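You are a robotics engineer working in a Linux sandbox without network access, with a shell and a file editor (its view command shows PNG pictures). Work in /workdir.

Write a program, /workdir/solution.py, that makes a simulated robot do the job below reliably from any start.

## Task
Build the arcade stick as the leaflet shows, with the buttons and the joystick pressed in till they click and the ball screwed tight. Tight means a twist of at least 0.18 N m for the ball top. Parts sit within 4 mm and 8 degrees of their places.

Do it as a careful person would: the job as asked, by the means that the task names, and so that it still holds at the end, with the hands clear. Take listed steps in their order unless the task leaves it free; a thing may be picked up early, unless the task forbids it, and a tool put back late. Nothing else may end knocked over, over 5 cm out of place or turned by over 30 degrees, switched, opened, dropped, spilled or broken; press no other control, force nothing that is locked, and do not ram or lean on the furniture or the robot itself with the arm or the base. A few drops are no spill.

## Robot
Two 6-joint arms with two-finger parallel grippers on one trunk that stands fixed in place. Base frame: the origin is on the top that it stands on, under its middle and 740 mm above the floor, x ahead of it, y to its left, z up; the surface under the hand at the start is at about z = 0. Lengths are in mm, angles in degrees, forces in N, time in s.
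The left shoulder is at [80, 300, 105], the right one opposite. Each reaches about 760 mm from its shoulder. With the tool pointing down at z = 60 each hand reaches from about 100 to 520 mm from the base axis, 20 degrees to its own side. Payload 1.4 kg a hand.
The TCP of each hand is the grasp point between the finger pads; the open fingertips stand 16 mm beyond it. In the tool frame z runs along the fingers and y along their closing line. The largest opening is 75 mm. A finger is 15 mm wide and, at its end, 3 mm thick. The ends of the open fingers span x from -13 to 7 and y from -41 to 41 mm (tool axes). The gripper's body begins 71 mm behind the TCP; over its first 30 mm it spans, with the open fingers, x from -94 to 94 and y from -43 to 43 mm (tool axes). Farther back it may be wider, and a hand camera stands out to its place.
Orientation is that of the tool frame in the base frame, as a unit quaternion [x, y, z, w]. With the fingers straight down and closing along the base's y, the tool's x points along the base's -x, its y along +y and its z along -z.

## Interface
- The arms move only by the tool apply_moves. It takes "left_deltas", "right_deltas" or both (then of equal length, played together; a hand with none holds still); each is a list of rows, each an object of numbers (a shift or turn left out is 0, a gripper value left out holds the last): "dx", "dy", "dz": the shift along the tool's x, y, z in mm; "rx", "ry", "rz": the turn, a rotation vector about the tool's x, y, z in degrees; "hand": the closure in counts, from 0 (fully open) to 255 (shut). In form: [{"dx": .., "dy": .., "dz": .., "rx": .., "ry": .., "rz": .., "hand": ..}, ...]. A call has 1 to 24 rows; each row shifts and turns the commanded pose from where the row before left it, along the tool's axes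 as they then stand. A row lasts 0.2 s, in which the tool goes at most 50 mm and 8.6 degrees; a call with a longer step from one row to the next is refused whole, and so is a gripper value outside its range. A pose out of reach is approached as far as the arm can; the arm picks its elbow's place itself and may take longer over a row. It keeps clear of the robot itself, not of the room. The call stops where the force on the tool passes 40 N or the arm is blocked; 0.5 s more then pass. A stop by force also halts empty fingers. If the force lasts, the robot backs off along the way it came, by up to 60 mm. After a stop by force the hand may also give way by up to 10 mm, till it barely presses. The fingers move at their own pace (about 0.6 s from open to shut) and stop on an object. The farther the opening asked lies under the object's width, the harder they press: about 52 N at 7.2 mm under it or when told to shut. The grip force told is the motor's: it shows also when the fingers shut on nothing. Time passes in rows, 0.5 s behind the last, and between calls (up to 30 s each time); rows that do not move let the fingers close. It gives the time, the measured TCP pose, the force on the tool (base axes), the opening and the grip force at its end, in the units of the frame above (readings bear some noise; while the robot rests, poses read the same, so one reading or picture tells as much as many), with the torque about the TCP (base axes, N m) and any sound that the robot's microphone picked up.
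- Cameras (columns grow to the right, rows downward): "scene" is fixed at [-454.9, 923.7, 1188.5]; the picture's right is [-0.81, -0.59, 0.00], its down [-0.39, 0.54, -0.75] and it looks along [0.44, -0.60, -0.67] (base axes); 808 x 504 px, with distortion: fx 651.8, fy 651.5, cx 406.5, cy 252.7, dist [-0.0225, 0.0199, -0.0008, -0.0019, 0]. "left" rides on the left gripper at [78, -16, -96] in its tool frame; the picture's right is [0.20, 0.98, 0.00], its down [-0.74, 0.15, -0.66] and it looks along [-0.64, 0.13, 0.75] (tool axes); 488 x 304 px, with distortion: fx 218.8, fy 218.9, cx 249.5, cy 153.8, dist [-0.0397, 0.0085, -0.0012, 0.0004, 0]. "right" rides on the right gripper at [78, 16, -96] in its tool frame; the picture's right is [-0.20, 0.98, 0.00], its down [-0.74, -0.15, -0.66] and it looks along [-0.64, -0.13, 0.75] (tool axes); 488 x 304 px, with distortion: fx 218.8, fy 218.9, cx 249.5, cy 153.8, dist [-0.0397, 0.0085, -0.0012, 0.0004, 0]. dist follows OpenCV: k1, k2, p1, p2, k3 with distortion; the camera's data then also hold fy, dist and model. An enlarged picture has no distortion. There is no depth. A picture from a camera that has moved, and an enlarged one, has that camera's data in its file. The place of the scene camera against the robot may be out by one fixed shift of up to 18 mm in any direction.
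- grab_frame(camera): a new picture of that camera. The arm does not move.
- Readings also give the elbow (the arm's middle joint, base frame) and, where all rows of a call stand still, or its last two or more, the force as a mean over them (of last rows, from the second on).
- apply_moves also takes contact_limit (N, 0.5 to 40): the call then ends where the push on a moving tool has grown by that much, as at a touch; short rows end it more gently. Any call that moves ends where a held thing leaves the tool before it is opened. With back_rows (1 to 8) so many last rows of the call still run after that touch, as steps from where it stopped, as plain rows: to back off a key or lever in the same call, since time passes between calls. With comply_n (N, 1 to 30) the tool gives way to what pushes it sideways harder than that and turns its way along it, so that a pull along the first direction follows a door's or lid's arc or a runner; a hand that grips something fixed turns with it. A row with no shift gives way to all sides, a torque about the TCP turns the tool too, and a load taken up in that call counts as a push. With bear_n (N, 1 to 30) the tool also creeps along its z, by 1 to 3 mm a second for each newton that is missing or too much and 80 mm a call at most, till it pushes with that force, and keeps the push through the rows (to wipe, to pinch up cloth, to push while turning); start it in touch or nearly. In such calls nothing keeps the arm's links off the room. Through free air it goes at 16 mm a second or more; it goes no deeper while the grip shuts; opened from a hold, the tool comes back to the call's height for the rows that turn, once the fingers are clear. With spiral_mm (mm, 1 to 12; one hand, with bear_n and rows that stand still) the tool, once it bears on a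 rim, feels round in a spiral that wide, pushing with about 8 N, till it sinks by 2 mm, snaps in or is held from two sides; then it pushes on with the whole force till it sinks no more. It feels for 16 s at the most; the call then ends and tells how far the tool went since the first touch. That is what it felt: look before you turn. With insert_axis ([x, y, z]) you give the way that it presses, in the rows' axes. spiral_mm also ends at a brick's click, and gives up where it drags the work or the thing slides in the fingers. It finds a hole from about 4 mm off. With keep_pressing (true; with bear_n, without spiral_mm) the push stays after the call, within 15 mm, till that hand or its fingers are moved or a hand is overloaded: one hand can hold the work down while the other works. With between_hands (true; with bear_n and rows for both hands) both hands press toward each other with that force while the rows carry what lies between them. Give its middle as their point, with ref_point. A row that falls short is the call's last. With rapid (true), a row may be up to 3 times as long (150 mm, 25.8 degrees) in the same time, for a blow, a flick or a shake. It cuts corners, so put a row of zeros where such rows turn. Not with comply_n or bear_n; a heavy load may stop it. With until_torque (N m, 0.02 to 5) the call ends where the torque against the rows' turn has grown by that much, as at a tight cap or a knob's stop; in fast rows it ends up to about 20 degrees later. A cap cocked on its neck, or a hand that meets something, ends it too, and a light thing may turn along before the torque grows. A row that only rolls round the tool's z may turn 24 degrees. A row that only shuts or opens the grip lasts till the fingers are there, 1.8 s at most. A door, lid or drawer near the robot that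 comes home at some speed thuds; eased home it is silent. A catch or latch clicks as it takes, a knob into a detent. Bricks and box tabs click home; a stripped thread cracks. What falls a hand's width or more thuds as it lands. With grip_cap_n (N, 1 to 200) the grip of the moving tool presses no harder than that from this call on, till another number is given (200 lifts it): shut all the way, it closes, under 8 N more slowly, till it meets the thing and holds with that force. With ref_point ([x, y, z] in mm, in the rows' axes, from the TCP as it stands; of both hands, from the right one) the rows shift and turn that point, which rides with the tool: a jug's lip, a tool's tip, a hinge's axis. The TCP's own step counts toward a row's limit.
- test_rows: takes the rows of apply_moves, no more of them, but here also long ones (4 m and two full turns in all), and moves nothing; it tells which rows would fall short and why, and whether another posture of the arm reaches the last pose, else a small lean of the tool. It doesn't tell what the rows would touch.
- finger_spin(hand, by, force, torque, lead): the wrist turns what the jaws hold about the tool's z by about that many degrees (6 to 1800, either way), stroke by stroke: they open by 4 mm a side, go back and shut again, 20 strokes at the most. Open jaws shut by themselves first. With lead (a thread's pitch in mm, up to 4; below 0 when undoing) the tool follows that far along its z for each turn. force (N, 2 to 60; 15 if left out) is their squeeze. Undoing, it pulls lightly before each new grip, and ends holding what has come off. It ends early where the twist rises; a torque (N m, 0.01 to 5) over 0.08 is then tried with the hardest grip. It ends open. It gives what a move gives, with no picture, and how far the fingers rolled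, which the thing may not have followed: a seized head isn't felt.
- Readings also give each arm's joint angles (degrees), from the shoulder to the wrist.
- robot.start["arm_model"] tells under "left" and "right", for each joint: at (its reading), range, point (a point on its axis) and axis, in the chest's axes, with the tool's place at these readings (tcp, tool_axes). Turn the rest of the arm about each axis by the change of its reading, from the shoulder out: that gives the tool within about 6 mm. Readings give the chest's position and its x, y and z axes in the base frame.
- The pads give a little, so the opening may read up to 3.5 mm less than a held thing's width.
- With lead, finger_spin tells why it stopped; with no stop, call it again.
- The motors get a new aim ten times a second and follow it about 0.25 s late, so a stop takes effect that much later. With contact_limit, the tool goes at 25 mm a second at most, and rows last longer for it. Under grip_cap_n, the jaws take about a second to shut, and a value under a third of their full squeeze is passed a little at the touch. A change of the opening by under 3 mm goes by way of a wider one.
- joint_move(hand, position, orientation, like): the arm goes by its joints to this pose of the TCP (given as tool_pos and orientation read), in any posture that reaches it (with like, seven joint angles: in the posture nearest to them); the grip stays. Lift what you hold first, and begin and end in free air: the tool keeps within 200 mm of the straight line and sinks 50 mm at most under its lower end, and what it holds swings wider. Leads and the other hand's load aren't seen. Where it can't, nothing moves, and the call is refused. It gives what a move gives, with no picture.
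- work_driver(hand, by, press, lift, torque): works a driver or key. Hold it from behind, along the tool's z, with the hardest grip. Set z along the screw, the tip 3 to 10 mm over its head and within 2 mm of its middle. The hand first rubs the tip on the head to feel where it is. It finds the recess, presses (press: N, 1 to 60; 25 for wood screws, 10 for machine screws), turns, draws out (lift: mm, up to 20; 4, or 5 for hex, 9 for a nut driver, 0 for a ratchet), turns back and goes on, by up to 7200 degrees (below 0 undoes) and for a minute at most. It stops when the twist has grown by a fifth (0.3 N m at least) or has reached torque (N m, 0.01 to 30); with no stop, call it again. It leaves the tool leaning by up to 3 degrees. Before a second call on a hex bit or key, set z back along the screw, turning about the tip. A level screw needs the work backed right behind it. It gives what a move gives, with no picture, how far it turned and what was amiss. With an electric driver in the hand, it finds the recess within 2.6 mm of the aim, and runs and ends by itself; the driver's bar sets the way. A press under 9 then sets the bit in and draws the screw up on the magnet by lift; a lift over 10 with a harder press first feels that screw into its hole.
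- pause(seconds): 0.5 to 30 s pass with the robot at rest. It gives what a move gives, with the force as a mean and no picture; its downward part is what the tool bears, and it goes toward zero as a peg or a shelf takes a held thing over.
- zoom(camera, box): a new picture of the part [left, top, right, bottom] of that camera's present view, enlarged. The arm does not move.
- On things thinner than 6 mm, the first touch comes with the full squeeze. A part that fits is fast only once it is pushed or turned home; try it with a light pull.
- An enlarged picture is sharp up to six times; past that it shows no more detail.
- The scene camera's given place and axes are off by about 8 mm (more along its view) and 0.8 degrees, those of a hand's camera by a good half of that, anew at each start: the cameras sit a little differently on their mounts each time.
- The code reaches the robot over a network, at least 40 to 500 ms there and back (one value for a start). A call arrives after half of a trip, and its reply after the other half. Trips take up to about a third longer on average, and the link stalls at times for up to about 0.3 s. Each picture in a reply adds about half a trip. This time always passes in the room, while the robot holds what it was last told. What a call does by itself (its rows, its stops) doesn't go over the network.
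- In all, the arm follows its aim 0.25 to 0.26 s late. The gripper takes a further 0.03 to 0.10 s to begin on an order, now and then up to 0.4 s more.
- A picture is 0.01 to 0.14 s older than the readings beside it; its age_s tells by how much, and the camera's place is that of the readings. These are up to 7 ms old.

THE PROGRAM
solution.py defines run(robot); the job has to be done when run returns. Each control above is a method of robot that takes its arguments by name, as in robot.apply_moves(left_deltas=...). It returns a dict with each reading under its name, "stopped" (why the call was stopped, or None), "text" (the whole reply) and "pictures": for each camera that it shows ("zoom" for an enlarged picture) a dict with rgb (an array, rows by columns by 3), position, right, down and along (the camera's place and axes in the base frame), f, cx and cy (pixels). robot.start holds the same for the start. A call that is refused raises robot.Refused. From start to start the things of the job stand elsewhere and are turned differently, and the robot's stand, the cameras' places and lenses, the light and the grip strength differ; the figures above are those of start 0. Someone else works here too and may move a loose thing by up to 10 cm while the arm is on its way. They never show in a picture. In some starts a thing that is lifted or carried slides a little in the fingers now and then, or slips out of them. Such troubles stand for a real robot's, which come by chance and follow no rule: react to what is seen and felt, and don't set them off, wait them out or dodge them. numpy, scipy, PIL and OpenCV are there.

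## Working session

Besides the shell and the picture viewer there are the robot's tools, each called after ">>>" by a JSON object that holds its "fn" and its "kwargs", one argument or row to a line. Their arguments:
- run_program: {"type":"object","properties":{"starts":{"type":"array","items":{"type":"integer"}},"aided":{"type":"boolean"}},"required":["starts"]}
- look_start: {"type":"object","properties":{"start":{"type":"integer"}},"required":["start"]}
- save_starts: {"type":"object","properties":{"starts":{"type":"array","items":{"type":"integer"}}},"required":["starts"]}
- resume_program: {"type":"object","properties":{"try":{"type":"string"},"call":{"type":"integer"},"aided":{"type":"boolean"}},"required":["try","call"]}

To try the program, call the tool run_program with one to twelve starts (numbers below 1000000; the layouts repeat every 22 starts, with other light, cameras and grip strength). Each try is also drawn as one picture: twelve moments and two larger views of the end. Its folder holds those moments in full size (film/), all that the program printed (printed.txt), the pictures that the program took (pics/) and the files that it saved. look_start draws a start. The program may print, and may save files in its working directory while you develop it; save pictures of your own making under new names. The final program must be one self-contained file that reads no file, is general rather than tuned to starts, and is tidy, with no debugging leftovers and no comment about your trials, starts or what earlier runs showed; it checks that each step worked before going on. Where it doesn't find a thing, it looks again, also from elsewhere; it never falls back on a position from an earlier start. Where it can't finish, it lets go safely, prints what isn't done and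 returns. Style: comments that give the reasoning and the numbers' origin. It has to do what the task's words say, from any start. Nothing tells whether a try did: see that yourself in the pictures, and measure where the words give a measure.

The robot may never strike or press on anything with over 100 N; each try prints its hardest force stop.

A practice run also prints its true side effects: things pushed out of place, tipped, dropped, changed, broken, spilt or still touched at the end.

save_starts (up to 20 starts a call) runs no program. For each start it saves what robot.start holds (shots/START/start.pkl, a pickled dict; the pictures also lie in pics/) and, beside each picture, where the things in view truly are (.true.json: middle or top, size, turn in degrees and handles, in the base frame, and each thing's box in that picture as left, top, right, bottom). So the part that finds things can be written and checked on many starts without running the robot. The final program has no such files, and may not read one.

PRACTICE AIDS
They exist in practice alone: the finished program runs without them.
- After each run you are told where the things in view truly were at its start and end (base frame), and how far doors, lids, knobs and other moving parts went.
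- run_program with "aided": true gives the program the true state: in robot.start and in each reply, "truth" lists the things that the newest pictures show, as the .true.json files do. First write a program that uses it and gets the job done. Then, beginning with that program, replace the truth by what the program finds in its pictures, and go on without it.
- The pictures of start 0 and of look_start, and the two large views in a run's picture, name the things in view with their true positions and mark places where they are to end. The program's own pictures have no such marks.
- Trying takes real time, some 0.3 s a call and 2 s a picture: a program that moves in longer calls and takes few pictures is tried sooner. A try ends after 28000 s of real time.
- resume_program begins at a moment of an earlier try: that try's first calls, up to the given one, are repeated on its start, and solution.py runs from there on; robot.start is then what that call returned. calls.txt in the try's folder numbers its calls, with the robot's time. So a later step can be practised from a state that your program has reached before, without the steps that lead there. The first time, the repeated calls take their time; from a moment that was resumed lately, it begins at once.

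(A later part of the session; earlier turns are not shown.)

```bash
cd /workdir && cat src/c_vision.py src/d_models.py
```

```text
# ---------------------------------------------------------------- pictures and edge fitting

def camera_pose(picture):
    axes = np.column_stack([picture["right"], picture["down"], picture["along"]])
    return pose(Rotation.from_matrix(axes).as_matrix(), picture["position"])


def sample(image, pixels):
    pixels = np.asarray(pixels, np.float32)
    grid = pixels.reshape(len(pixels), -1, 2)
    values = cv2.remap(image, grid[..., 0], grid[..., 1], cv2.INTER_LINEAR, borderMode=cv2.BORDER_REPLICATE)
    return values.reshape(pixels.shape[:-1] + image.shape[2:])


class View:
    """A picture of a hand's camera, with the posture that it was taken in."""

    def __init__(self, picture, arm):
        self.arm, self.q, self.way, self.opening = arm, arm.q, arm.way, arm.opening
        image = cv2.GaussianBlur(np.asarray(picture["rgb"], np.float32), (0, 0), 0.7)
        # The brightest greys (table, paper or case) give the white point and the level.
        least = image[::3, ::3].reshape(-1, 3)
        order = np.argsort(least.min(1))
        white = least[order[int(0.75 * len(order)):int(0.95 * len(order))]].mean(0)
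        self.image = image / np.maximum(white, 1)
        self.size = np.array(image.shape[1::-1])
        self.focal = np.array([picture["f"], picture.get("fy", picture["f"])])
        self.centre = np.array([picture["cx"], picture["cy"]])
        self.distortion = np.array(picture.get("dist", np.zeros(5)), float)
        self.locate()

    def locate(self):
        self.tool = self.arm.tool_for(self.q, self.way)
        self.camera = self.tool @ self.arm.mount
        self.eye = place_of(self.camera)

    def depth(self, points):
        return (points - self.eye) @ self.camera[:3, 2]

    def sharpness(self, points):
        """Pixels per mm."""
        return self.focal[0] / length(points - self.eye)

    def pixels(self, points):
        local = (np.asarray(points, float) - self.eye) @ self.camera[:3, :3]
        x, y = np.moveaxis(local[..., :2] / np.maximum(local[..., 2:], 1), -1, 0)
        k1, k2, p1, p2 = self.distortion[:4]
        r2 = np.minimum(x * x + y * y, 3)   # the lens model holds only within the picture
        gain = 1 + k1 * r2 + k2 * r2 * r2
        cross = 2 * np.clip(x * y, -2, 2)
        bent = [x * gain + p1 * cross + p2 * (r2 + 2 * np.minimum(x * x, 3)),
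                y * gain + p2 * cross + p1 * (r2 + 2 * np.minimum(y * y, 3))]
        return np.stack(bent, -1) * self.focal + self.centre

    def on_plane(self, pixels, z):
        flat = (np.reshape(pixels, (-1, 1, 2)) - self.centre) / self.focal
        flat = cv2.undistortPoints(flat, np.eye(3), self.distortion).reshape(-1, 2)
        rays = np.column_stack([flat, np.ones(len(flat))]) @ self.camera[:3, :3].T
        return self.eye + rays * ((z - self.eye[2]) / np.minimum(rays[:, 2:], -1e-3))

    def within(self, pixels, border=3):
        return ((pixels > border) & (pixels < self.size - 1 - border)).all(-1)

    def hull(self, points):
        """The corners of a convex body's outline: their numbers, pixels and the sides' normals."""
        pixels = self.pixels(points)
        numbers = cv2.convexHull(pixels.astype(np.float32), returnPoints=False)[:, 0]
        corners = pixels[numbers]
        sides = np.roll(corners, -1, 0) - corners
        return numbers, corners, unit(sides[:, ::-1] * [1, -1])

    def cover(self, bodies=(), margin=3):
        """A mask of what the hand, and these convex bodies, hide."""
        mask = np.zeros(self.size[::-1], np.uint8)
        for body in [carry(self.tool, piece.points) for piece in hand_pieces(self.opening)] + list(bodies):
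            if (self.depth(body) > 5).all():
                cv2.fillConvexPoly(mask, np.clip(self.hull(body)[1], -9999, 9999).round().astype(np.int32), 1)
        return cv2.dilate(mask, np.ones((2 * margin + 1,) * 2, np.uint8))

    def shows(self, points, mask):
        pixels = self.pixels(points)
        return self.within(pixels) & (self.depth(points) > 20) & (sample(mask, pixels) == 0)


# A convex piece of a model.  `tint` is the direction in RGB in which its inside differs
# from what lies around it: None where it only hides other pieces, EITHER for bare metal
# that may look lighter or darker.  A `solid` piece hides all outlines that run inside
# its own, a flat one only those below it.  `wall` is the depth of a hole's wall.  A patch
# on a side shows only from where it `faces`.
Piece = namedtuple("Piece", "points tint solid wall faces", defaults=(True, 0.0, None))
DARK = -np.ones(3) / 3
EITHER = np.ones(3) / 3
Fit = namedtuple("Fit", "pose information support count")


def hand_pieces(opening):
    """The fingers and the gripper's body in the tool's frame, as measured from the side."""
    pieces = [Piece(block((-94, 7), (-70, 70), (-70, -90)), None)]
    for side in (-1, 1):
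        def cut(z, back, thick):
            inner = side * opening / 2
            front = 6.5 if z > 0 else 7.0
            return [(front, inner, z), (front, inner + side * thick, z), (back, inner, z), (back, inner + side, z)]

        tip, bend, waist = cut(16, -6.1, 2.7), cut(-11.8, -27.4, 7.2), cut(-30, -39.9, 14.8)
        root = cut(-52, -80, 25) + cut(-70, -94, 25)
        pieces += [Piece(np.array(tip + bend), DARK), Piece(np.array(bend + waist), DARK),
                   Piece(np.array(waist + root), None)]
    return pieces


def trace(view, frame, pieces, mask):
    """Points on the visible outlines of a model, with normals, tints and weights."""
    hulls = [view.hull(carry(frame, piece.points)) for piece in pieces]
    eye, found = carry(inverse(frame), [view.eye])[0], []
    for piece, (numbers, corners, normals) in zip(pieces, hulls):
        if piece.tint is None or not view.within(corners, -40).any():
            continue
        if piece.faces is not None and unit(eye - piece.points[0]) @ piece.faces < 0.3:
            continue
        sides = length(np.roll(corners, -1, 0) - corners)
        along = np.r_[0, np.cumsum(sides)]
        count = int(np.clip(along[-1] / 3, 12, 140))
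        marks = (np.arange(count) + 0.5) * along[-1] / count
        side = np.searchsorted(along, marks) - 1
        share = ((marks - along[side]) / sides[side])[:, None]
        points = piece.points[numbers[side]] * (1 - share) + piece.points[np.roll(numbers, -1)[side]] * share
        normals, weights = normals[side], np.ones(count)
        pixels = view.pixels(carry(frame, points))
        if piece.wall:
            # On the far side the wall shows, so the dark begins lower and less sharply.
            far = ((view.pixels(carry(frame, points - piece.wall * UP)) - pixels) * normals).sum(1) < 0
            points[far, 2] -= piece.wall
            weights[far] = 0.25
        keep = view.shows(carry(frame, points), mask)
        for other, (_, other_corners, other_normals) in zip(pieces, hulls):
            above = other.faces is None and other.points[:, 2].min() > piece.points[:, 2].max() + 0.5
            if other is not piece and (other.solid or above):
                keep &= ((pixels @ other_normals.T) - (other_corners * other_normals).sum(1)).max(1) > 0.7
        found.append(np.column_stack([points, normals, np.tile(piece.tint, (count, 1)), weights,
                                      np.full(count, piece.tint is EITHER)])[keep])
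    found = np.vstack(found + [np.zeros((0, 10))])
    return found[:, :3], found[:, 3:5], found[:, 5:8], found[:, 8], found[:, 9] > 0


def find_edges(view, pixels, normals, tints, either, reach):
    """How far along each normal the nearest strong edge lies, and how strong it is."""
    offsets = np.arange(-reach - 1, reach + 1.01, 0.5)
    profiles = np.einsum("nkc,nc->nk", sample(view.image, pixels[:, None] + normals[:, None] * offsets[:, None]), tints)
    slopes = profiles[:, :-2] - profiles[:, 2:]
    slopes[either] = np.abs(slopes[either])
    before, middle, after = slopes[:, :-2], slopes[:, 1:-1], slopes[:, 2:]
    scores = middle * (middle >= before) * (middle >= after) * np.exp(-0.5 * (offsets[2:-2] / reach) ** 2)
    best = np.arange(len(pixels)), scores.argmax(1)
    bow = np.minimum(before[best] - 2 * middle[best] + after[best], -1e-9)
    between = np.clip(0.5 * (before[best] - after[best]) / bow, -0.5, 0.5)
    return offsets[2:-2][best[1]] + 0.5 * between, np.where(scores[best] > 0, middle[best], 0)


def fit(view, frame, pieces, spread, reach, pivot=None, mask=None):
    """Moves a model from `frame` till its outlines lie on the picture's edges.

    `spread` tells how far it may be off (three shifts, three turns, in the axes of the
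    pose `pivot`), `reach` how many pixels to search at first.  The result's support is
    the share of the outline that found an edge.
    """
    pivot = frame if pivot is None else pivot
    mask = view.cover() if mask is None else mask
    local = inverse(pivot) @ frame
    # The seventh unknown is how much blur and gamma thicken all shapes, in pixels.
    prior = np.diag(1 / np.r_[spread, 0.15] ** 2)
    state = np.zeros(7)
    while True:
        frame = pivot @ twist(state) @ local
        points, normals, tints, weights, either = trace(view, frame, pieces, mask)
        if len(points) < 8:
            return Fit(frame, prior[:6, :6], 0.0, 0)
        pixels = view.pixels(carry(frame, points))
        offsets, strength = find_edges(view, pixels, normals, tints, either, reach)
        edges = pixels + normals * offsets[:, None]
        strong = strength > 0.012   # about three times the grain of a picture
        for _ in range(4):
            nudges = np.vstack([np.zeros(6), np.diag([0.05] * 3 + [2e-4] * 3)])
            moved = view.pixels(carry(pivot @ twist(state[:6] + nudges) @ local, points))
            gaps = ((edges - moved) * normals).sum(-1) - state[6]
            slopes = np.column_stack([(gaps[0] - gaps[1:]).T / nudges.sum(0), np.ones(len(points))])
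            # Neighbouring points err together, so each counts as good to half a pixel only.
            trust = weights * strong / (0.25 + (gaps[0] * 2.5 / reach) ** 2)
            information = slopes.T @ (slopes * trust[:, None]) + prior
            state = state + np.linalg.solve(information, slopes.T @ (trust * gaps[0]) - prior @ state)
        if reach <= 2:
            good = strong & (np.abs(gaps[0]) < 0.9)
            return Fit(pivot @ twist(state) @ local, inverse(inverse(information)[:6, :6]),
                       weights[good].sum() / weights.sum(), int(good.sum()))
        reach = max(2.0, reach * 0.6)


# ---------------------------------------------------------------- the parts and the case

# The plastics' colours against white (RGB), and their hues in degrees.
COLOURS = {"red": (0.76, 0.22, 0.19), "orange": (0.95, 0.50, 0.17), "yellow": (0.87, 0.71, 0.14),
           "green": (0.22, 0.55, 0.29), "blue": (0.21, 0.39, 0.79), "purple": (0.44, 0.27, 0.67)}
HUES = {"red": 3, "orange": 25, "yellow": 47, "green": 132, "blue": 221, "purple": 265}

# Sizes as measured in enlarged pictures of the parts.
CASE_HEIGHT, CASE_HALF = 52.0, np.array([140.0, 88.0])
FLANGE_AT = 22.0        # a button's flange rests on the plate this far above its foot
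PLATE_AT = 27.5         # likewise the joystick's mounting plate
PLATE_TOP, SHOULDER_AT, SHAFT_TOP = 29.0, 62.0, 73.0
STAND_HEIGHT = 14.0     # the washer lies on a stand
SLEEVE_HEIGHT = 31.0
BALL_RADIUS, BALL_MIDDLE = 17.5, 14.5


@dataclass(eq=False)
class Kind:
    """A kind of part.

    `pieces` model its outline; `radius` and `height` bound it.  The fingers close on
    `width`, at `grip` above the foot, and their tips reach `below` lower than that.
    `fallen` lists how else it can come to rest: the tilt of its axis and its middle's height.
    """
    name: str
    colour: str
    pieces: list
    radius: float
    height: float
    width: float
    grip: float
    below: float
    fallen: tuple = ()


def chroma(colour):
    """The direction in RGB in which a colour differs from every grey, so shadows don't show."""
    rgb = np.array(COLOURS[colour])
    return unit(rgb - rgb.mean()) * 0.7


def button(colour, body):
    tint = chroma(colour)
    pieces = [Piece(np.vstack([ring(body - 1.5), drum(body, 1.8, FLANGE_AT)]), tint),
              Piece(np.vstack([drum(body + 1.95, FLANGE_AT, 24.8), ring(body + 1.1, 25.7)]), tint),
              Piece(np.vstack([drum(body - 2.75, 25, 28), ring(body - 3.8, 29.2), ring(5, 29.8)]), tint)]
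    # On its side it rests on the foot's rim and on the wider flange, which lifts the top by 5 degrees.
    return Kind(colour + " button", colour, pieces, body + 2, 30.0, 2 * body + 3.9, 23.5, 9.0,
                ((85 * DEGREE, body + 1.3), (np.pi, 15.0)))


def ball_points():
    heights = BALL_RADIUS * np.sin(np.linspace(-np.arcsin(BALL_MIDDLE / BALL_RADIUS), 1.5, 22))
    return np.vstack([ring(np.sqrt(BALL_RADIUS ** 2 - z * z), BALL_MIDDLE + z) for z in heights])


def joystick_pieces():
    """Mounting plate, body, shaft, threaded stud, and the dark switch on each side of the body."""
    pieces = [Piece(block((-27, 27), (-27, 27), (PLATE_AT, PLATE_TOP)), EITHER, False),
              Piece(block((-22.25, 22.25), (-22.25, 22.25), (0, PLATE_AT)), None, False),
              Piece(drum(4.5, PLATE_TOP, SHOULDER_AT), EITHER),
              Piece(np.vstack([drum(3, SHOULDER_AT, SHAFT_TOP - 1), ring(2, SHAFT_TOP)]), EITHER)]
    for side in turn(np.arange(4)[:, None] * np.pi / 2 * UP):
        pieces.append(Piece(block((22.3,), (-12, 12), (5.5, 17.5)) @ side.T, DARK, False, faces=side[:, 0]))
    return pieces


BUTTONS = {colour: button(colour, 11.8 if colour in ("orange", "purple") else 14.8) for colour in COLOURS}
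BUTTON_KINDS = list(BUTTONS.values())
JOYSTICK = Kind("joystick", None, joystick_pieces(), 38.0, SHAFT_TOP, 9.0, 50.0, 12.0)
WASHER = Kind("dust washer", None, [Piece(drum(20, 0, 2), DARK)], 20.0, 2.0, 40.0, 1.0, 6.0)
SLEEVE = Kind("shaft sleeve", "red", [Piece(drum(8, 0, SLEEVE_HEIGHT), chroma("red"))],
              8.0, SLEEVE_HEIGHT, 16.0, 23.0, 9.0, ((np.pi / 2, 8.0),))
BALL = Kind("ball top", "red", [Piece(ball_points(), chroma("red"))],
            BALL_RADIUS, 32.0, 2 * BALL_RADIUS, BALL_MIDDLE, 9.0)
KINDS = BUTTON_KINDS + [JOYSTICK, WASHER, SLEEVE, BALL]

# The leaflet's steps 2 to 8: which part goes where, with its foot in the case's frame.
# On the way there, so far above that place, it meets its hole or the stud (`entry`), the fit
# gets close (`rim`), and the hand has to stop (`stop`).
Seat = namedtuple("Seat", "kind place entry rim stop")
BUTTON_SEATS = [Seat(BUTTONS[colour], (x, y, -FLANGE_AT), FLANGE_AT, FLANGE_AT, 10.5) for colour, x, y in (
    ("orange", 26, 60), ("purple", 68, 60),
    ("red", -16, -4), ("yellow", 26, 8), ("green", 68, 8), ("blue", 110, -4),
    ("green", -16, -48), ("blue", 26, -36), ("red", 68, -36), ("yellow", 110, -48))]
STICK_SEAT = Seat(JOYSTICK, (-89, -10, -PLATE_AT), PLATE_AT, PLATE_AT, 2.0)


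def seat_on_shaft(kind, foot, rim, stop):
    return Seat(kind, (*STICK_SEAT.place[:2], foot - PLATE_AT), SHAFT_TOP - foot, rim - foot, stop - foot)


# The washer and the sleeve slide down by themselves once they are over the shaft's shoulder.
WASHER_SEAT = seat_on_shaft(WASHER, PLATE_TOP, SHOULDER_AT, SHOULDER_AT - 1)
SLEEVE_SEAT = seat_on_shaft(SLEEVE, PLATE_TOP + WASHER.height, SHOULDER_AT, SHOULDER_AT - 1)
BALL_SEAT = seat_on_shaft(BALL, SHOULDER_AT, SHAFT_TOP, SHOULDER_AT + 2)
SNAP_SEATS = BUTTON_SEATS + [STICK_SEAT]
SEATS = SNAP_SEATS + [WASHER_SEAT, SLEEVE_SEAT, BALL_SEAT]


def placed(pieces, frame):
    return [piece._replace(points=carry(frame, piece.points)) for piece in pieces]


def middle_of(kind, frame):
    return place_of(frame) + frame[..., :3, 2] * kind.height / 2


def resting(kind, middle, yaw=0.0, tilt=0.0):
    return pose(turn(yaw * UP) @ turn([0, tilt, 0]), middle) @ shift(z=-kind.height / 2)


def hole_piece(seat):
    if seat is STICK_SEAT:
        outline = block((-22.55, 22.55), (-22.55, 22.55), (0,))
    else:
        outline = ring(seat.kind.radius - 1.75)
    return Piece(outline + (*seat.place[:2], 0), DARK, False, 3.0)


def label_pieces():
    """The dark strip on the case with its four coloured patches."""
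    pieces = [Piece(block((-131, -1), (47, 77.2), (0,)), DARK, False)]
    for x, colour in ((-105.6, "red"), (-78.2, "yellow"), (-50.9, "green"), (-23.6, "blue")):
        corners = block((-9.9, 9.9), (-10.5, 10.5), (0,))
        corners[:, 0] += 0.495 * corners[:, 1]
        pieces.append(Piece(corners + (x, 62.1, 0), unit(np.array(COLOURS[colour])) * 0.6, False))
    return pieces


def seated_pieces(seat):
    """What shows of a part in its seat, in the part's frame."""
    if seat in BUTTON_SEATS:
        return seat.kind.pieces[1:]
    return [piece._replace(solid=piece.solid and seat is not WASHER_SEAT)
            for piece in seat.kind.pieces if piece.faces is None]


def case_pieces(filled):
    """What shows on top of the case when the first `filled` seats hold their parts."""
    pieces = label_pieces() + [hole_piece(seat) for seat in SNAP_SEATS[filled:]]
    for seat in SEATS[:filled]:
        pieces += placed(seated_pieces(seat), shift(*seat.place))
    return pieces


def case_body(case):
    return carry(case, block((-CASE_HALF[0], CASE_HALF[0]), (-CASE_HALF[1], CASE_HALF[1]), (-CASE_HEIGHT, 0)))
```

```bash
cd /workdir && cat src/e_find.py src/f_clear.py
```

```text
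# ---------------------------------------------------------------- finding things in a picture

def grid_around(centre, half, cell):
    steps = np.arange(-half, half + cell / 2, cell)
    return np.stack(np.meshgrid(centre[0] + steps, centre[1] + steps, indexing="ij"), -1)


def from_above(view, grid, z, mask):
    """The picture laid on a level plane, and where it shows that plane."""
    points = np.dstack([grid, np.full(grid.shape[:2], z)])
    return sample(view.image, view.pixels(points)), view.shows(points, mask)


def peaks(scores, count, apart):
    """The places of the highest scores, no two closer than `apart` cells."""
    scores = scores.copy()
    for _ in range(count):
        i, j = np.unravel_index(scores.argmax(), scores.shape)
        yield i, j
        scores[max(0, i - apart):i + apart + 1, max(0, j - apart):j + apart + 1] = -np.inf


def case_pattern(filled, yaw, cell):
    """Where the case's top is dark (channel 0) and coloured (channel 1), seen from above."""
    half = int(170 / cell)
    pattern = np.zeros((2, 2 * half + 1, 2 * half + 1), np.float32)

    def paint(points, dark, coloured):
        corners = cv2.convexHull(((carry(upright(0, 0, 0, yaw), points)[:, 1::-1] / cell + half) * 16).astype(np.int32))
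        for layer, value in zip(pattern, (dark, coloured)):
            cv2.fillConvexPoly(layer, corners, value, shift=4)

    paint(case_body(np.eye(4)) * 0.95, -0.6, -0.6)
    strip, *patches = label_pieces()
    paint(strip.points, 0.3, 0.3)
    for patch in patches:
        paint(patch.points, 0, 1.5)
    for number, seat in enumerate(SNAP_SEATS):
        paint(hole_piece(seat).points, float(number >= filled), float(number < filled and seat is not STICK_SEAT))
    return np.dstack(pattern)


def find_case(view, filled, mask, heights=(0.0,)):
    """The case's pose as this picture alone tells it, or None.

    Before the calibration the camera's height is in doubt, so several are tried.
    """
    cell, yaws, guesses = 5.0, np.arange(60) * 6 * DEGREE, []
    grid = grid_around(view.eye[:2] + 150 * unit(view.camera[:2, 2]), 330, cell)
    patterns = [case_pattern(filled, yaw, cell) for yaw in yaws]
    for z in CASE_HEIGHT + np.array(heights):
        image, seen = from_above(view, grid, z, mask)
        value = image.max(2)
        ground = cv2.morphologyEx(value, cv2.MORPH_CLOSE, np.ones((13, 13), np.uint8))
        dark = np.clip((0.65 - value / (ground + 1e-3)) / 0.25, 0, 1)
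        coloured = np.clip(((value - image.min(2)) / (value + 0.1) - 0.25) / 0.2, 0, 1)
        marks = np.dstack([dark * (1 - coloured), coloured]) * seen[..., None]
        half = len(patterns[0]) // 2
        marks = np.pad(marks, ((half, half), (half, half), (0, 0)))
        scores = np.array([cv2.matchTemplate(marks, pattern, cv2.TM_CCORR) for pattern in patterns])
        guesses += [(scores[:, i, j].max(), upright(*grid[i, j], z, yaws[scores[:, i, j].argmax()]))
                    for i, j in peaks(scores.max(0), 2, 4)]
    guesses.sort(key=lambda guess: -guess[0])
    # A score of 90 is about three holes, the least that can fix the pose.
    fits = [fit(view, guess, case_pieces(filled), [25] * 3 + [6 * DEGREE] * 3, 8, view.tool, mask)
            for score, guess in guesses[:3] if score > max(90, 0.8 * guesses[0][0])]
    best = max(fits, key=lambda found: found.count * found.support, default=None)
    return best if best and best.support > 0.7 and best.count > 100 else None


def find_fingers(view):
    """The tool's true pose, by the fingers' outline.  The camera may sit over 10 mm off its place."""
    pieces, mask = hand_pieces(view.opening), np.zeros(view.size[::-1], np.uint8)
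    starts = [view.tool @ shift(*step) for step in block(*[(-7, 0, 7)] * 3)]
    reach = view.focal[0] / 25   # 5 mm at the fingertips
    fits = [fit(view, start, pieces, [8] * 3 + [0.5 * DEGREE] * 3, reach, view.tool, mask) for start in starts]
    return max(fits, key=lambda found: found.support)


def calibrate(arms, sightings, fingers):
    """Fits the arms' errors, their cameras' mounts and the case's pose to what was seen.

    `sightings` and `fingers` are pairs of a view and a fit in it, of the case and of the
    fingers.  Returns the case's pose and how badly each sighting agrees (1 is usual).
    """
    def whiten(found, floor):
        return np.linalg.cholesky(inverse(inverse(found.information) + np.diag(np.square(floor)))).T

    groups = []
    for arm in arms:
        mine = [(view, found) for view, found in sightings if view.arm is arm]
        tips = [(view, found) for view, found in fingers if view.arm is arm]
        groups.append(dict(
            arm=arm, q=np.array([view.q for view, _ in mine]), way=np.array([view.way for view, _ in mine]),
            camera_in_case=np.array([inverse(found.pose) @ view.camera for view, found in mine]),
            # What this model of the arm cannot explain: about 0.6 mm and 0.15 degrees.
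            weights=np.array([whiten(found, [0.6] * 3 + [0.15 * DEGREE] * 3) for _, found in mine]),
            tips=[(inverse(view.camera) @ found.pose, whiten(found, [0.1] * 3 + [0.3 * DEGREE] * 3))
                  for view, found in tips]))
    first = sightings[0][1].pose
    mount_spread = np.array([5] * 3 + [0.6 * DEGREE] * 3)

    def unpack(state):
        case = upright(first[0, 3] + state[0], first[1, 3] + state[1], CASE_HEIGHT, yaw_of(first) + state[2] * DEGREE)
        return case, [(USUAL_ERRORS + own[:3] * ERROR_SPREAD, arm.given_mount @ twist(own[3] * mount_spread),
                       shift(*arm.base) @ twist(USUAL_FOOT + own[4] * FOOT_SPREAD) @ shift(*-arm.base))
                      for arm, own in zip(arms, state[3:].reshape(-1, 5, 6))]

    def misses(state):
        case, models = unpack(state)
        of_case, of_fingers = [], []
        for group, (errors, mount, foot) in zip(groups, models):
            of_fingers += [weight @ untwist(mount @ tool) for tool, weight in group["tips"]]
            if len(group["q"]):
                tools = foot @ group["arm"].nominal(group["q"] + group["arm"].bend(group["q"], group["way"], errors))
                miss = untwist(inverse(tools) @ case @ group["camera_in_case"] @ inverse(mount))
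                of_case += list(np.einsum("nij,nj->ni", group["weights"], miss))
        return np.array(of_case), np.ravel(of_fingers)

    def residuals(state):
        of_case, of_fingers = misses(state)
        # Damping large misses keeps one false sighting from spoiling the rest.
        of_case = of_case / (1 + (length(of_case)[:, None] / 6) ** 2) ** 0.35
        return np.r_[of_case.ravel(), of_fingers, state[3:]]

    state = least_squares(residuals, np.zeros(3 + 30 * len(arms)), max_nfev=40, ftol=1e-4).x
    case, models = unpack(state)
    for arm, model in zip(arms, models):
        arm.errors, arm.mount, arm.foot = model
    views = [view for arm in arms for view, _ in sightings if view.arm is arm]
    return case, dict(zip(views, length(misses(state)[0]) / np.sqrt(6)))


def colour_mask(view, colour):
    """The pixels that clearly have this colour, and next to them the faint ones of rims and shaded sides."""
    hue, saturation, value = cv2.split(cv2.cvtColor(view.image, cv2.COLOR_RGB2HSV))
    # Red, orange and yellow lie 22 degrees apart; the others have more room.
    off = np.abs(wrap(hue - HUES[colour], 360)) - (10 if HUES[colour] < 60 else 20)
    clear = (off < 0) & (saturation > 0.4) & (saturation * value > 0.09)
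    own = np.ptp(COLOURS[colour]) / max(COLOURS[colour])
    faint = (off < 5) & (saturation > 0.22 * own) & (saturation * value > 0.025)
    return faint & cv2.dilate(clear.astype(np.uint8), np.ones((11, 11), np.uint8))


def silhouette(view, frame, pieces):
    mask = np.zeros(view.size[::-1], np.uint8)
    for piece in pieces:
        corners = np.clip(view.hull(carry(frame, piece.points))[1], -9999, 9999)
        cv2.fillConvexPoly(mask, (corners * 8).round().astype(np.int32), 1, shift=3)
    return mask


def shown_share(view, frame, pieces, mask):
    points = carry(frame, np.vstack([piece.points for piece in pieces]))
    return view.shows(points, mask).mean()


def refit(view, kind, frame, mask, off=8.0):
    """Fits a resting part that may be so far off.

    Its height and tilt are kept, since what it rests on tells them better than a picture does.
    """
    middle = middle_of(kind, frame)
    turning = 8 * DEGREE if kind is JOYSTICK or abs(frame[2, 2]) < 0.9 else 1e-4
    found = fit(view, frame, kind.pieces, [off, off, 1.5, 0.5 * DEGREE, 0.5 * DEGREE, turning],
                max(2.0, 0.9 * off * view.sharpness(middle)), shift(*middle), mask)
    ray = middle_of(kind, found.pose) - view.eye
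    spot = view.eye + ray * (middle[2] - view.eye[2]) / ray[2]
    return found._replace(pose=upright(*spot, yaw_of(found.pose @ inverse(frame))) @ shift(*-middle) @ frame)


def sight_load(view, kind, held, off):
    """Fits the part between the fingers.  They centre it, but it can slide and swing between the pads."""
    pivot = pose(view.tool[:3, :3], place_of(view.tool @ held @ shift(z=kind.grip)))
    spread = [2, 0.5, 2, 1 * DEGREE, 3 * DEGREE, 2 * DEGREE if kind is JOYSTICK else 1e-4]

    def attempt(step):
        guess = pivot @ twist(step) @ inverse(pivot) @ view.tool @ held
        return fit(view, guess, kind.pieces, spread, off * view.sharpness(place_of(pivot)), pivot)

    found = attempt(np.zeros(6))
    if found.support < 0.75:
        slid = block((-5, 0, 5), (0,), (-3, 3, 9), (0,), np.array([-15, 0, 15]) * DEGREE, (0,))
        found = max(found, *map(attempt, slid), key=lambda each: each.support)
    return found


def explain_blob(view, blob, centre, kinds, tumbled, floor, mask):
    """Which of these parts, resting how, a patch of colour is: (kind, pose) or None."""
    def overlap(kind, frame):
        shape = silhouette(view, frame, kind.pieces) & (1 - mask)
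        return np.count_nonzero(shape & blob) / max(np.count_nonzero(shape | blob), 1)

    def judge(kind, guess):
        found = refit(view, kind, guess, mask)
        share = overlap(kind, found.pose)
        good = share > 0.78 and found.support > 0.6 and shown_share(view, found.pose, kind.pieces, mask) > 0.7
        return good * (2.4 * share + 0.6 * found.support), kind, found.pose

    options = [judge(kind, resting(kind, view.on_plane(centre, floor + kind.height / 2)[0])) for kind in kinds]
    if max(option[0] for option in options) < 2.8:
        for kind in tumbled.intersection(kinds):
            for tilt, height in kind.fallen:
                middle = view.on_plane(centre, floor + height)[0]
                guesses = [resting(kind, middle, yaw, tilt) for yaw in np.arange(12 if tilt < 3 else 1) * 30 * DEGREE]
                shares = np.array([overlap(kind, guess) for guess in guesses])
                # Parts mostly stand, so a fallen one has to fit clearly better.
                options += [(score - 0.1, *rest) for score, *rest in
                            (judge(kind, guesses[i]) for i in np.argsort(-shares)[:3] if shares[i] > 0.6)]
    score, kind, frame = max(options, key=lambda option: option[0])
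    return (kind, frame) if score > 0 else None


def find_coloured(view, tumbled, floor, mask):
    """The coloured parts that rest at this height, as (kind, pose); the `tumbled` kinds may have fallen over."""
    found = []
    for colour in COLOURS:
        count, labels, stats, centres = cv2.connectedComponentsWithStats(colour_mask(view, colour) & (1 - mask))
        for label in range(1, count):
            scale = view.focal[0] / max(view.depth(view.on_plane(centres[label], floor + 16)[0]), 1)
            # In square mm: from the sleeve seen end on to a button that the picture's corner stretches.
            if scale > 0.4 and 150 < stats[label, cv2.CC_STAT_AREA] / scale ** 2 < 4000:
                blob = cv2.morphologyEx((labels == label).astype(np.uint8), cv2.MORPH_CLOSE, np.ones((5, 5), np.uint8))
                kinds = [kind for kind in KINDS if kind.colour == colour]
                found.append(explain_blob(view, blob, centres[label], kinds, tumbled, floor, mask))
    return [each for each in found if each]


def find_outline(view, outlines, z, mask):
    """Where on a level plane edges run along one of these closed outlines: (place, its number).

    Only the edges' directions count, not which side is lighter: their angles are doubled.
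    """
    cell, half = 2.5, 18
    grid = grid_around(view.eye[:2] + 150 * unit(view.camera[:2, 2]), 300, cell)
    image, seen = from_above(view, grid, z, mask)
    slope = np.einsum("kij,k->ij", np.gradient(image.mean(2)), [1, 1j])
    field = seen * slope ** 2 / (np.abs(slope) ** 2 + 0.008 ** 2)
    field = np.pad(np.dstack([field.real, field.imag]).astype(np.float32), ((half, half), (half, half), (0, 0)))
    scores = []
    for outline in outlines:
        points = outline[:, 0] + 1j * outline[:, 1]
        sides = np.roll(points, -1) - points
        marks = points[:, None] + sides[:, None] * np.linspace(0.1, 0.9, 240 // len(points))
        pattern = np.zeros((2 * half + 1,) * 2, complex)
        cells = tuple((axis / cell).round().astype(int) + half for axis in (marks.real, marks.imag))
        np.add.at(pattern, cells, -(sides / np.abs(sides))[:, None] ** 2 / marks.size)
        scores.append(cv2.matchTemplate(field, np.dstack([pattern.real, pattern.imag]).astype(np.float32), cv2.TM_CCORR))
    scores = np.array(scores)
    # A lone corner scores a half.
    return [(grid[i, j], scores[:, i, j].argmax()) for i, j in peaks(scores.max(0), 3, 8) if scores[:, i, j].max() > 0.5]


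def surface(view, frame, points, mask):
    """The colours at these points of a part, where they show."""
    points = carry(frame, points)
    return sample(view.image, view.pixels(points))[view.shows(points, mask)]


def is_joystick(view, found, mask):
    """Its plate is evenly grey; the few points behind the shaft are left out."""
    plate = surface(view, found.pose, np.vstack([ring(14, PLATE_TOP), ring(22, PLATE_TOP)]), mask)
    if found.support < 0.72 or len(plate) < 70:
        return False
    low, high = np.percentile(plate.mean(1), [15, 85])
    return low > 0.2 and high < 1.25 * low and np.median(np.ptp(plate, axis=1)) < 0.12


def is_washer(view, found, mask):
    """It is a black ring on a lighter ground."""
    face, ground = (surface(view, found.pose, ring(radius, 2), mask) for radius in (13, 25))
    if found.support < 0.8 or len(face) < 36 or len(ground) < 24:
        return False
    return np.percentile(face.max(1), 90) < min(0.45, 0.7 * np.median(ground.max(1)))


def find_joysticks(view, floor, mask):
    yaws = np.arange(12) * 7.5 * DEGREE
    squares = [carry(upright(0, 0, 0, yaw), ring(27 * np.sqrt(2), 0, 8)[1::2]) for yaw in yaws]
    fits = [refit(view, JOYSTICK, upright(*spot, floor, yaws[number]), mask, 4)
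            for spot, number in find_outline(view, squares, floor + PLATE_TOP, mask)]
    return [(JOYSTICK, found.pose) for found in fits if is_joystick(view, found, mask)]


def find_washers(view, floors, mask):
    """The washer's apparent size tells on which of these heights it lies."""
    washers = []
    for spot, _ in find_outline(view, [ring(20)], np.mean(floors) + 2, mask):
        guess = upright(*spot, np.mean(floors))
        free = fit(view, guess, WASHER.pieces, [15, 15, 15, 0.5 * DEGREE, 0.5 * DEGREE, 1e-4], 4, mask=mask).pose
        floor = min(floors, key=lambda z: abs(z - free[2, 3]))
        found = refit(view, WASHER, upright(*view.on_plane(view.pixels(place_of(free)), floor)[0]), mask, 2)
        if abs(free[2, 3] - floor) < 15 and is_washer(view, found, mask):
            washers.append((WASHER, found.pose))
    return washers
# ---------------------------------------------------------------- keeping clear of things

# A box, grown sideways by `radius` so that it serves as a drum too; `into` leads into its frame.
Solid = namedtuple("Solid", "into half radius")


def solid(frame, xs, ys, zs, radius=0.0):
    bounds = np.array([xs, ys, zs], float)
    return Solid(inverse(frame @ shift(*bounds.mean(1))), np.ptp(bounds, axis=1) / 2, radius)


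def post(frame, radius, low, high):
    return solid(frame, (0, 0), (0, 0), (low, high), radius)


def rod(start, end, radius):
    rotation = Rotation.align_vectors([unit(np.subtract(end, start))], [UP])[0].as_matrix()
    return post(pose(rotation, start), radius, -radius, length(np.subtract(end, start)) + radius)


def distance(body, points):
    x, y, z = np.moveaxis(np.abs(points @ body.into[:3, :3].T + body.into[:3, 3]) - body.half, -1, 0)
    side = np.hypot(np.maximum(x, 0), np.maximum(y, 0)) + np.minimum(np.maximum(x, y), 0) - body.radius
    return np.hypot(np.maximum(side, 0), np.maximum(z, 0)) + np.minimum(np.maximum(side, z), 0)


def gap(spheres, solids):
    """The least distance between each stack of spheres (x, y, z, radius) and any solid, up to 60."""
    least = np.full(spheres.shape[:-2], 60.0)
    if spheres.size:
        low, high = spheres[..., :3].reshape(-1, 3).min(0), spheres[..., :3].reshape(-1, 3).max(0)
        for body in solids:
            if distance(body, (low + high) / 2) < length(high - low) / 2 + 100:
                least = np.minimum(least, (distance(body, spheres[..., :3]) - spheres[..., 3]).min(-1))
    return least


def part_solids(kind, frame):
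    if kind is JOYSTICK:
        return [solid(frame, (-27, 27), (-27, 27), (0, PLATE_TOP)), post(frame, 4.5, 0, SHAFT_TOP)]
    if kind in BUTTON_KINDS:
        return [post(frame, kind.radius, 0, 25.7), post(frame, kind.radius - 4.7, 0, kind.height)]
    return [post(frame, kind.radius, 0, kind.height)]


def hand_spheres(opening):
    """Spheres that fill the fingers, the gripper's body and the camera, in the tool's frame."""
    spheres = [(x, y, -86, 15) for x in (-79, -55, -32, -8) for y in (-28, 0, 28)]
    spheres += [(40, 0, -100, 20), (82, 14, -103, 20), (82, -14, -103, 20), (-44, 0, -125, 30)]
    # Height, back edge and thickness of a finger, from its tip to its root.
    for z, back, thick in ((14.6, -6, 2.7), (8, -12, 4), (0, -19, 5.5), (-10, -26, 7), (-20, -33, 11),
                           (-30, -40, 15), (-42, -60, 20), (-58, -84, 25)):
        xs = np.linspace(back + thick / 2, 7 - thick / 2, int((7 - back) / max(thick, 6)) + 1)
        spheres += [(x, side * (opening + thick) / 2, z, thick / 2) for x in xs for side in (-1, 1)]
    return np.array(spheres)


def load_spheres(kind, held):
    rims = [ring(kind.radius, z, 12) for z in (0, min(kind.height, 30))]
    return np.pad(carry(held, np.vstack(rims)), ((0, 0), (0, 1)))


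def carried(tool, spheres):
    centres = carry(tool, spheres[:, :3])
    return np.concatenate([centres, np.broadcast_to(spheres[:, 3:], centres.shape[:-1] + (1,))], -1)


def limbs(arm, q):
    """The tool's pose, and the arm as rods (start, end, radius): upper arm, forearm, wrist, two motors."""
    tool, axes, points = arm.true_chain(q)
    shoulder, elbow, wrist = (points[..., i, :] for i in (1, 2, 3))
    knuckle, palm = np.moveaxis(carry(tool, [[-44, 0, -166], [-44, 0, -125]]), -2, 0)
    return tool, [(shoulder, elbow, 40), (elbow, wrist, 42), (wrist, knuckle, 38), (knuckle, palm, 32),
                  (knuckle - 45 * axes[..., 4, :], knuckle - 70 * axes[..., 4, :], 38)]


def arm_solids(arm, q):
    tool, rods = limbs(arm, q)
    return [rod(*each) for each in rods] + [solid(tool, (-94, 102), (-62, 62), (-125, -40)),
                                            solid(tool, (-45, 7), (-50, 50), (-40, 16))]


def arm_bodies(arm, q):
    """The arm as convex bodies, for what it hides in a picture."""
    tool, rods = limbs(arm, q)
    cube = block(*[(-1, 1)] * 3)
    return [np.vstack([start + radius * cube, end + radius * cube]) for start, end, radius in rods] + [
        carry(tool, block((-94, 102), (-62, 62), (-125, 16)))]


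def foot_solids(arm):
    """The arm's column, and the plate that it is bolted on."""
    frame = arm.foot @ shift(*arm.base[:2])
    return [post(frame, 50, 0, 145), solid(frame, (-40, 40), (-100, 100), (0, 8))]


def clearance(arm, q, solids, riders):
    """How far the arm and the spheres that ride with its tool stay from the solids, in each posture."""
    tool, rods = limbs(arm, q)
    spheres = []
    for start, end, radius in rods:
        count = 1 + int(np.ceil(length(end - start).max() / 45))
        centres = np.moveaxis(np.linspace(start, end, count), 0, -2)
        spheres.append(np.concatenate([centres, np.full(centres.shape[:-1] + (1,), radius)], -1))
    return np.minimum(gap(np.concatenate(spheres, -2), solids), gap(carried(tool, riders), solids + foot_solids(arm)))


def climb(arm, tool, height):
    """Postures straight up from a pose to that height.

    The wrist cannot point down when the hand is high, so the hand leans outward as far as needed.
    """
    outward = unit((place_of(tool) - arm.base) * [1, 1, 0])
    leans = turn(np.arange(0, 41, 4)[:, None] * DEGREE * np.cross(outward, UP)) @ tool[:3, :3]
    rises = np.linspace(0, height - tool[2, 3], max(1, int(np.ceil((height - tool[2, 3]) / 15)) + 1))[1:]
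    if not len(rises):
        return np.zeros((0, 6))
    q, found = arm.solve(pose(leans, (place_of(tool) + rises[:, None] * UP)[:, None]))
    return q[np.arange(len(q)), found.argmax(1)][found.any(1)]


def tucked(arm, q, reach=200.0):
    """A posture with the same heading and roll, and the hand drawn in and up."""
    target = pose(hand_turn(0, 18 * DEGREE), arm.base * [1, 1, 0] + [reach, 0, 175])
    folded = arm.solve(target)[0]
    folded[[0, 5]] = q[[0, 5]]
    return folded


def parked(arm):
    """Where an arm waits.  Only the left one has room to turn outward."""
    return tucked(arm, np.eye(6)[0] * (-20 if arm.side == "left" else 0) * DEGREE, 170)


def route(arm, goal, solids, riders):
    """The postures of a way to the posture `goal`: up, over and down."""
    start, end = arm.tool, arm.tool_for(goal)
    hang = (riders[:, 2] + riders[:, 3]).max()
    # Whatever else stands on the table is lower than this; the swing passes above it.
    unknown = [solid(np.eye(4), (-2000, 2000), (-2000, 2000), (-100, 70))]
    ends = clearance(arm, np.array([arm.q, goal]), solids, riders)
    best = (-np.inf, None)
    for height in (92 + hang, 125 + hang):
        rise = np.vstack([arm.q, climb(arm, start, height)])
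        sink = np.vstack([goal, climb(arm, end, height)])[::-1]
        first, last = tucked(arm, rise[-1]), tucked(arm, sink[0])
        for vias in ([], [first], [last], [first, last]):
            corners = [rise[-1], *vias, sink[0]]
            swing = np.vstack([np.linspace(a, b, int(np.abs(b - a).max() / (4 * DEGREE)) + 2)
                               for a, b in zip(corners, corners[1:])])
            # The way may be as tight as its ends are, and elsewhere should leave 20 mm.
            room = min(clearance(arm, swing, solids, riders).min() + max(0, 20 - ends.min()) / 2,
                       gap(carried(arm.tool_for(swing), riders), unknown).min() + 5, 20)
            if room > best[0] + 2:
                best = (room, np.vstack([rise, swing, sink])[1:])
            if best[0] > 18:
                return best[1]
    if best[0] < 3:
        raise Setback(f"the {arm.side} arm has no free way to {place_of(end).round()}")
    return best[1]
```

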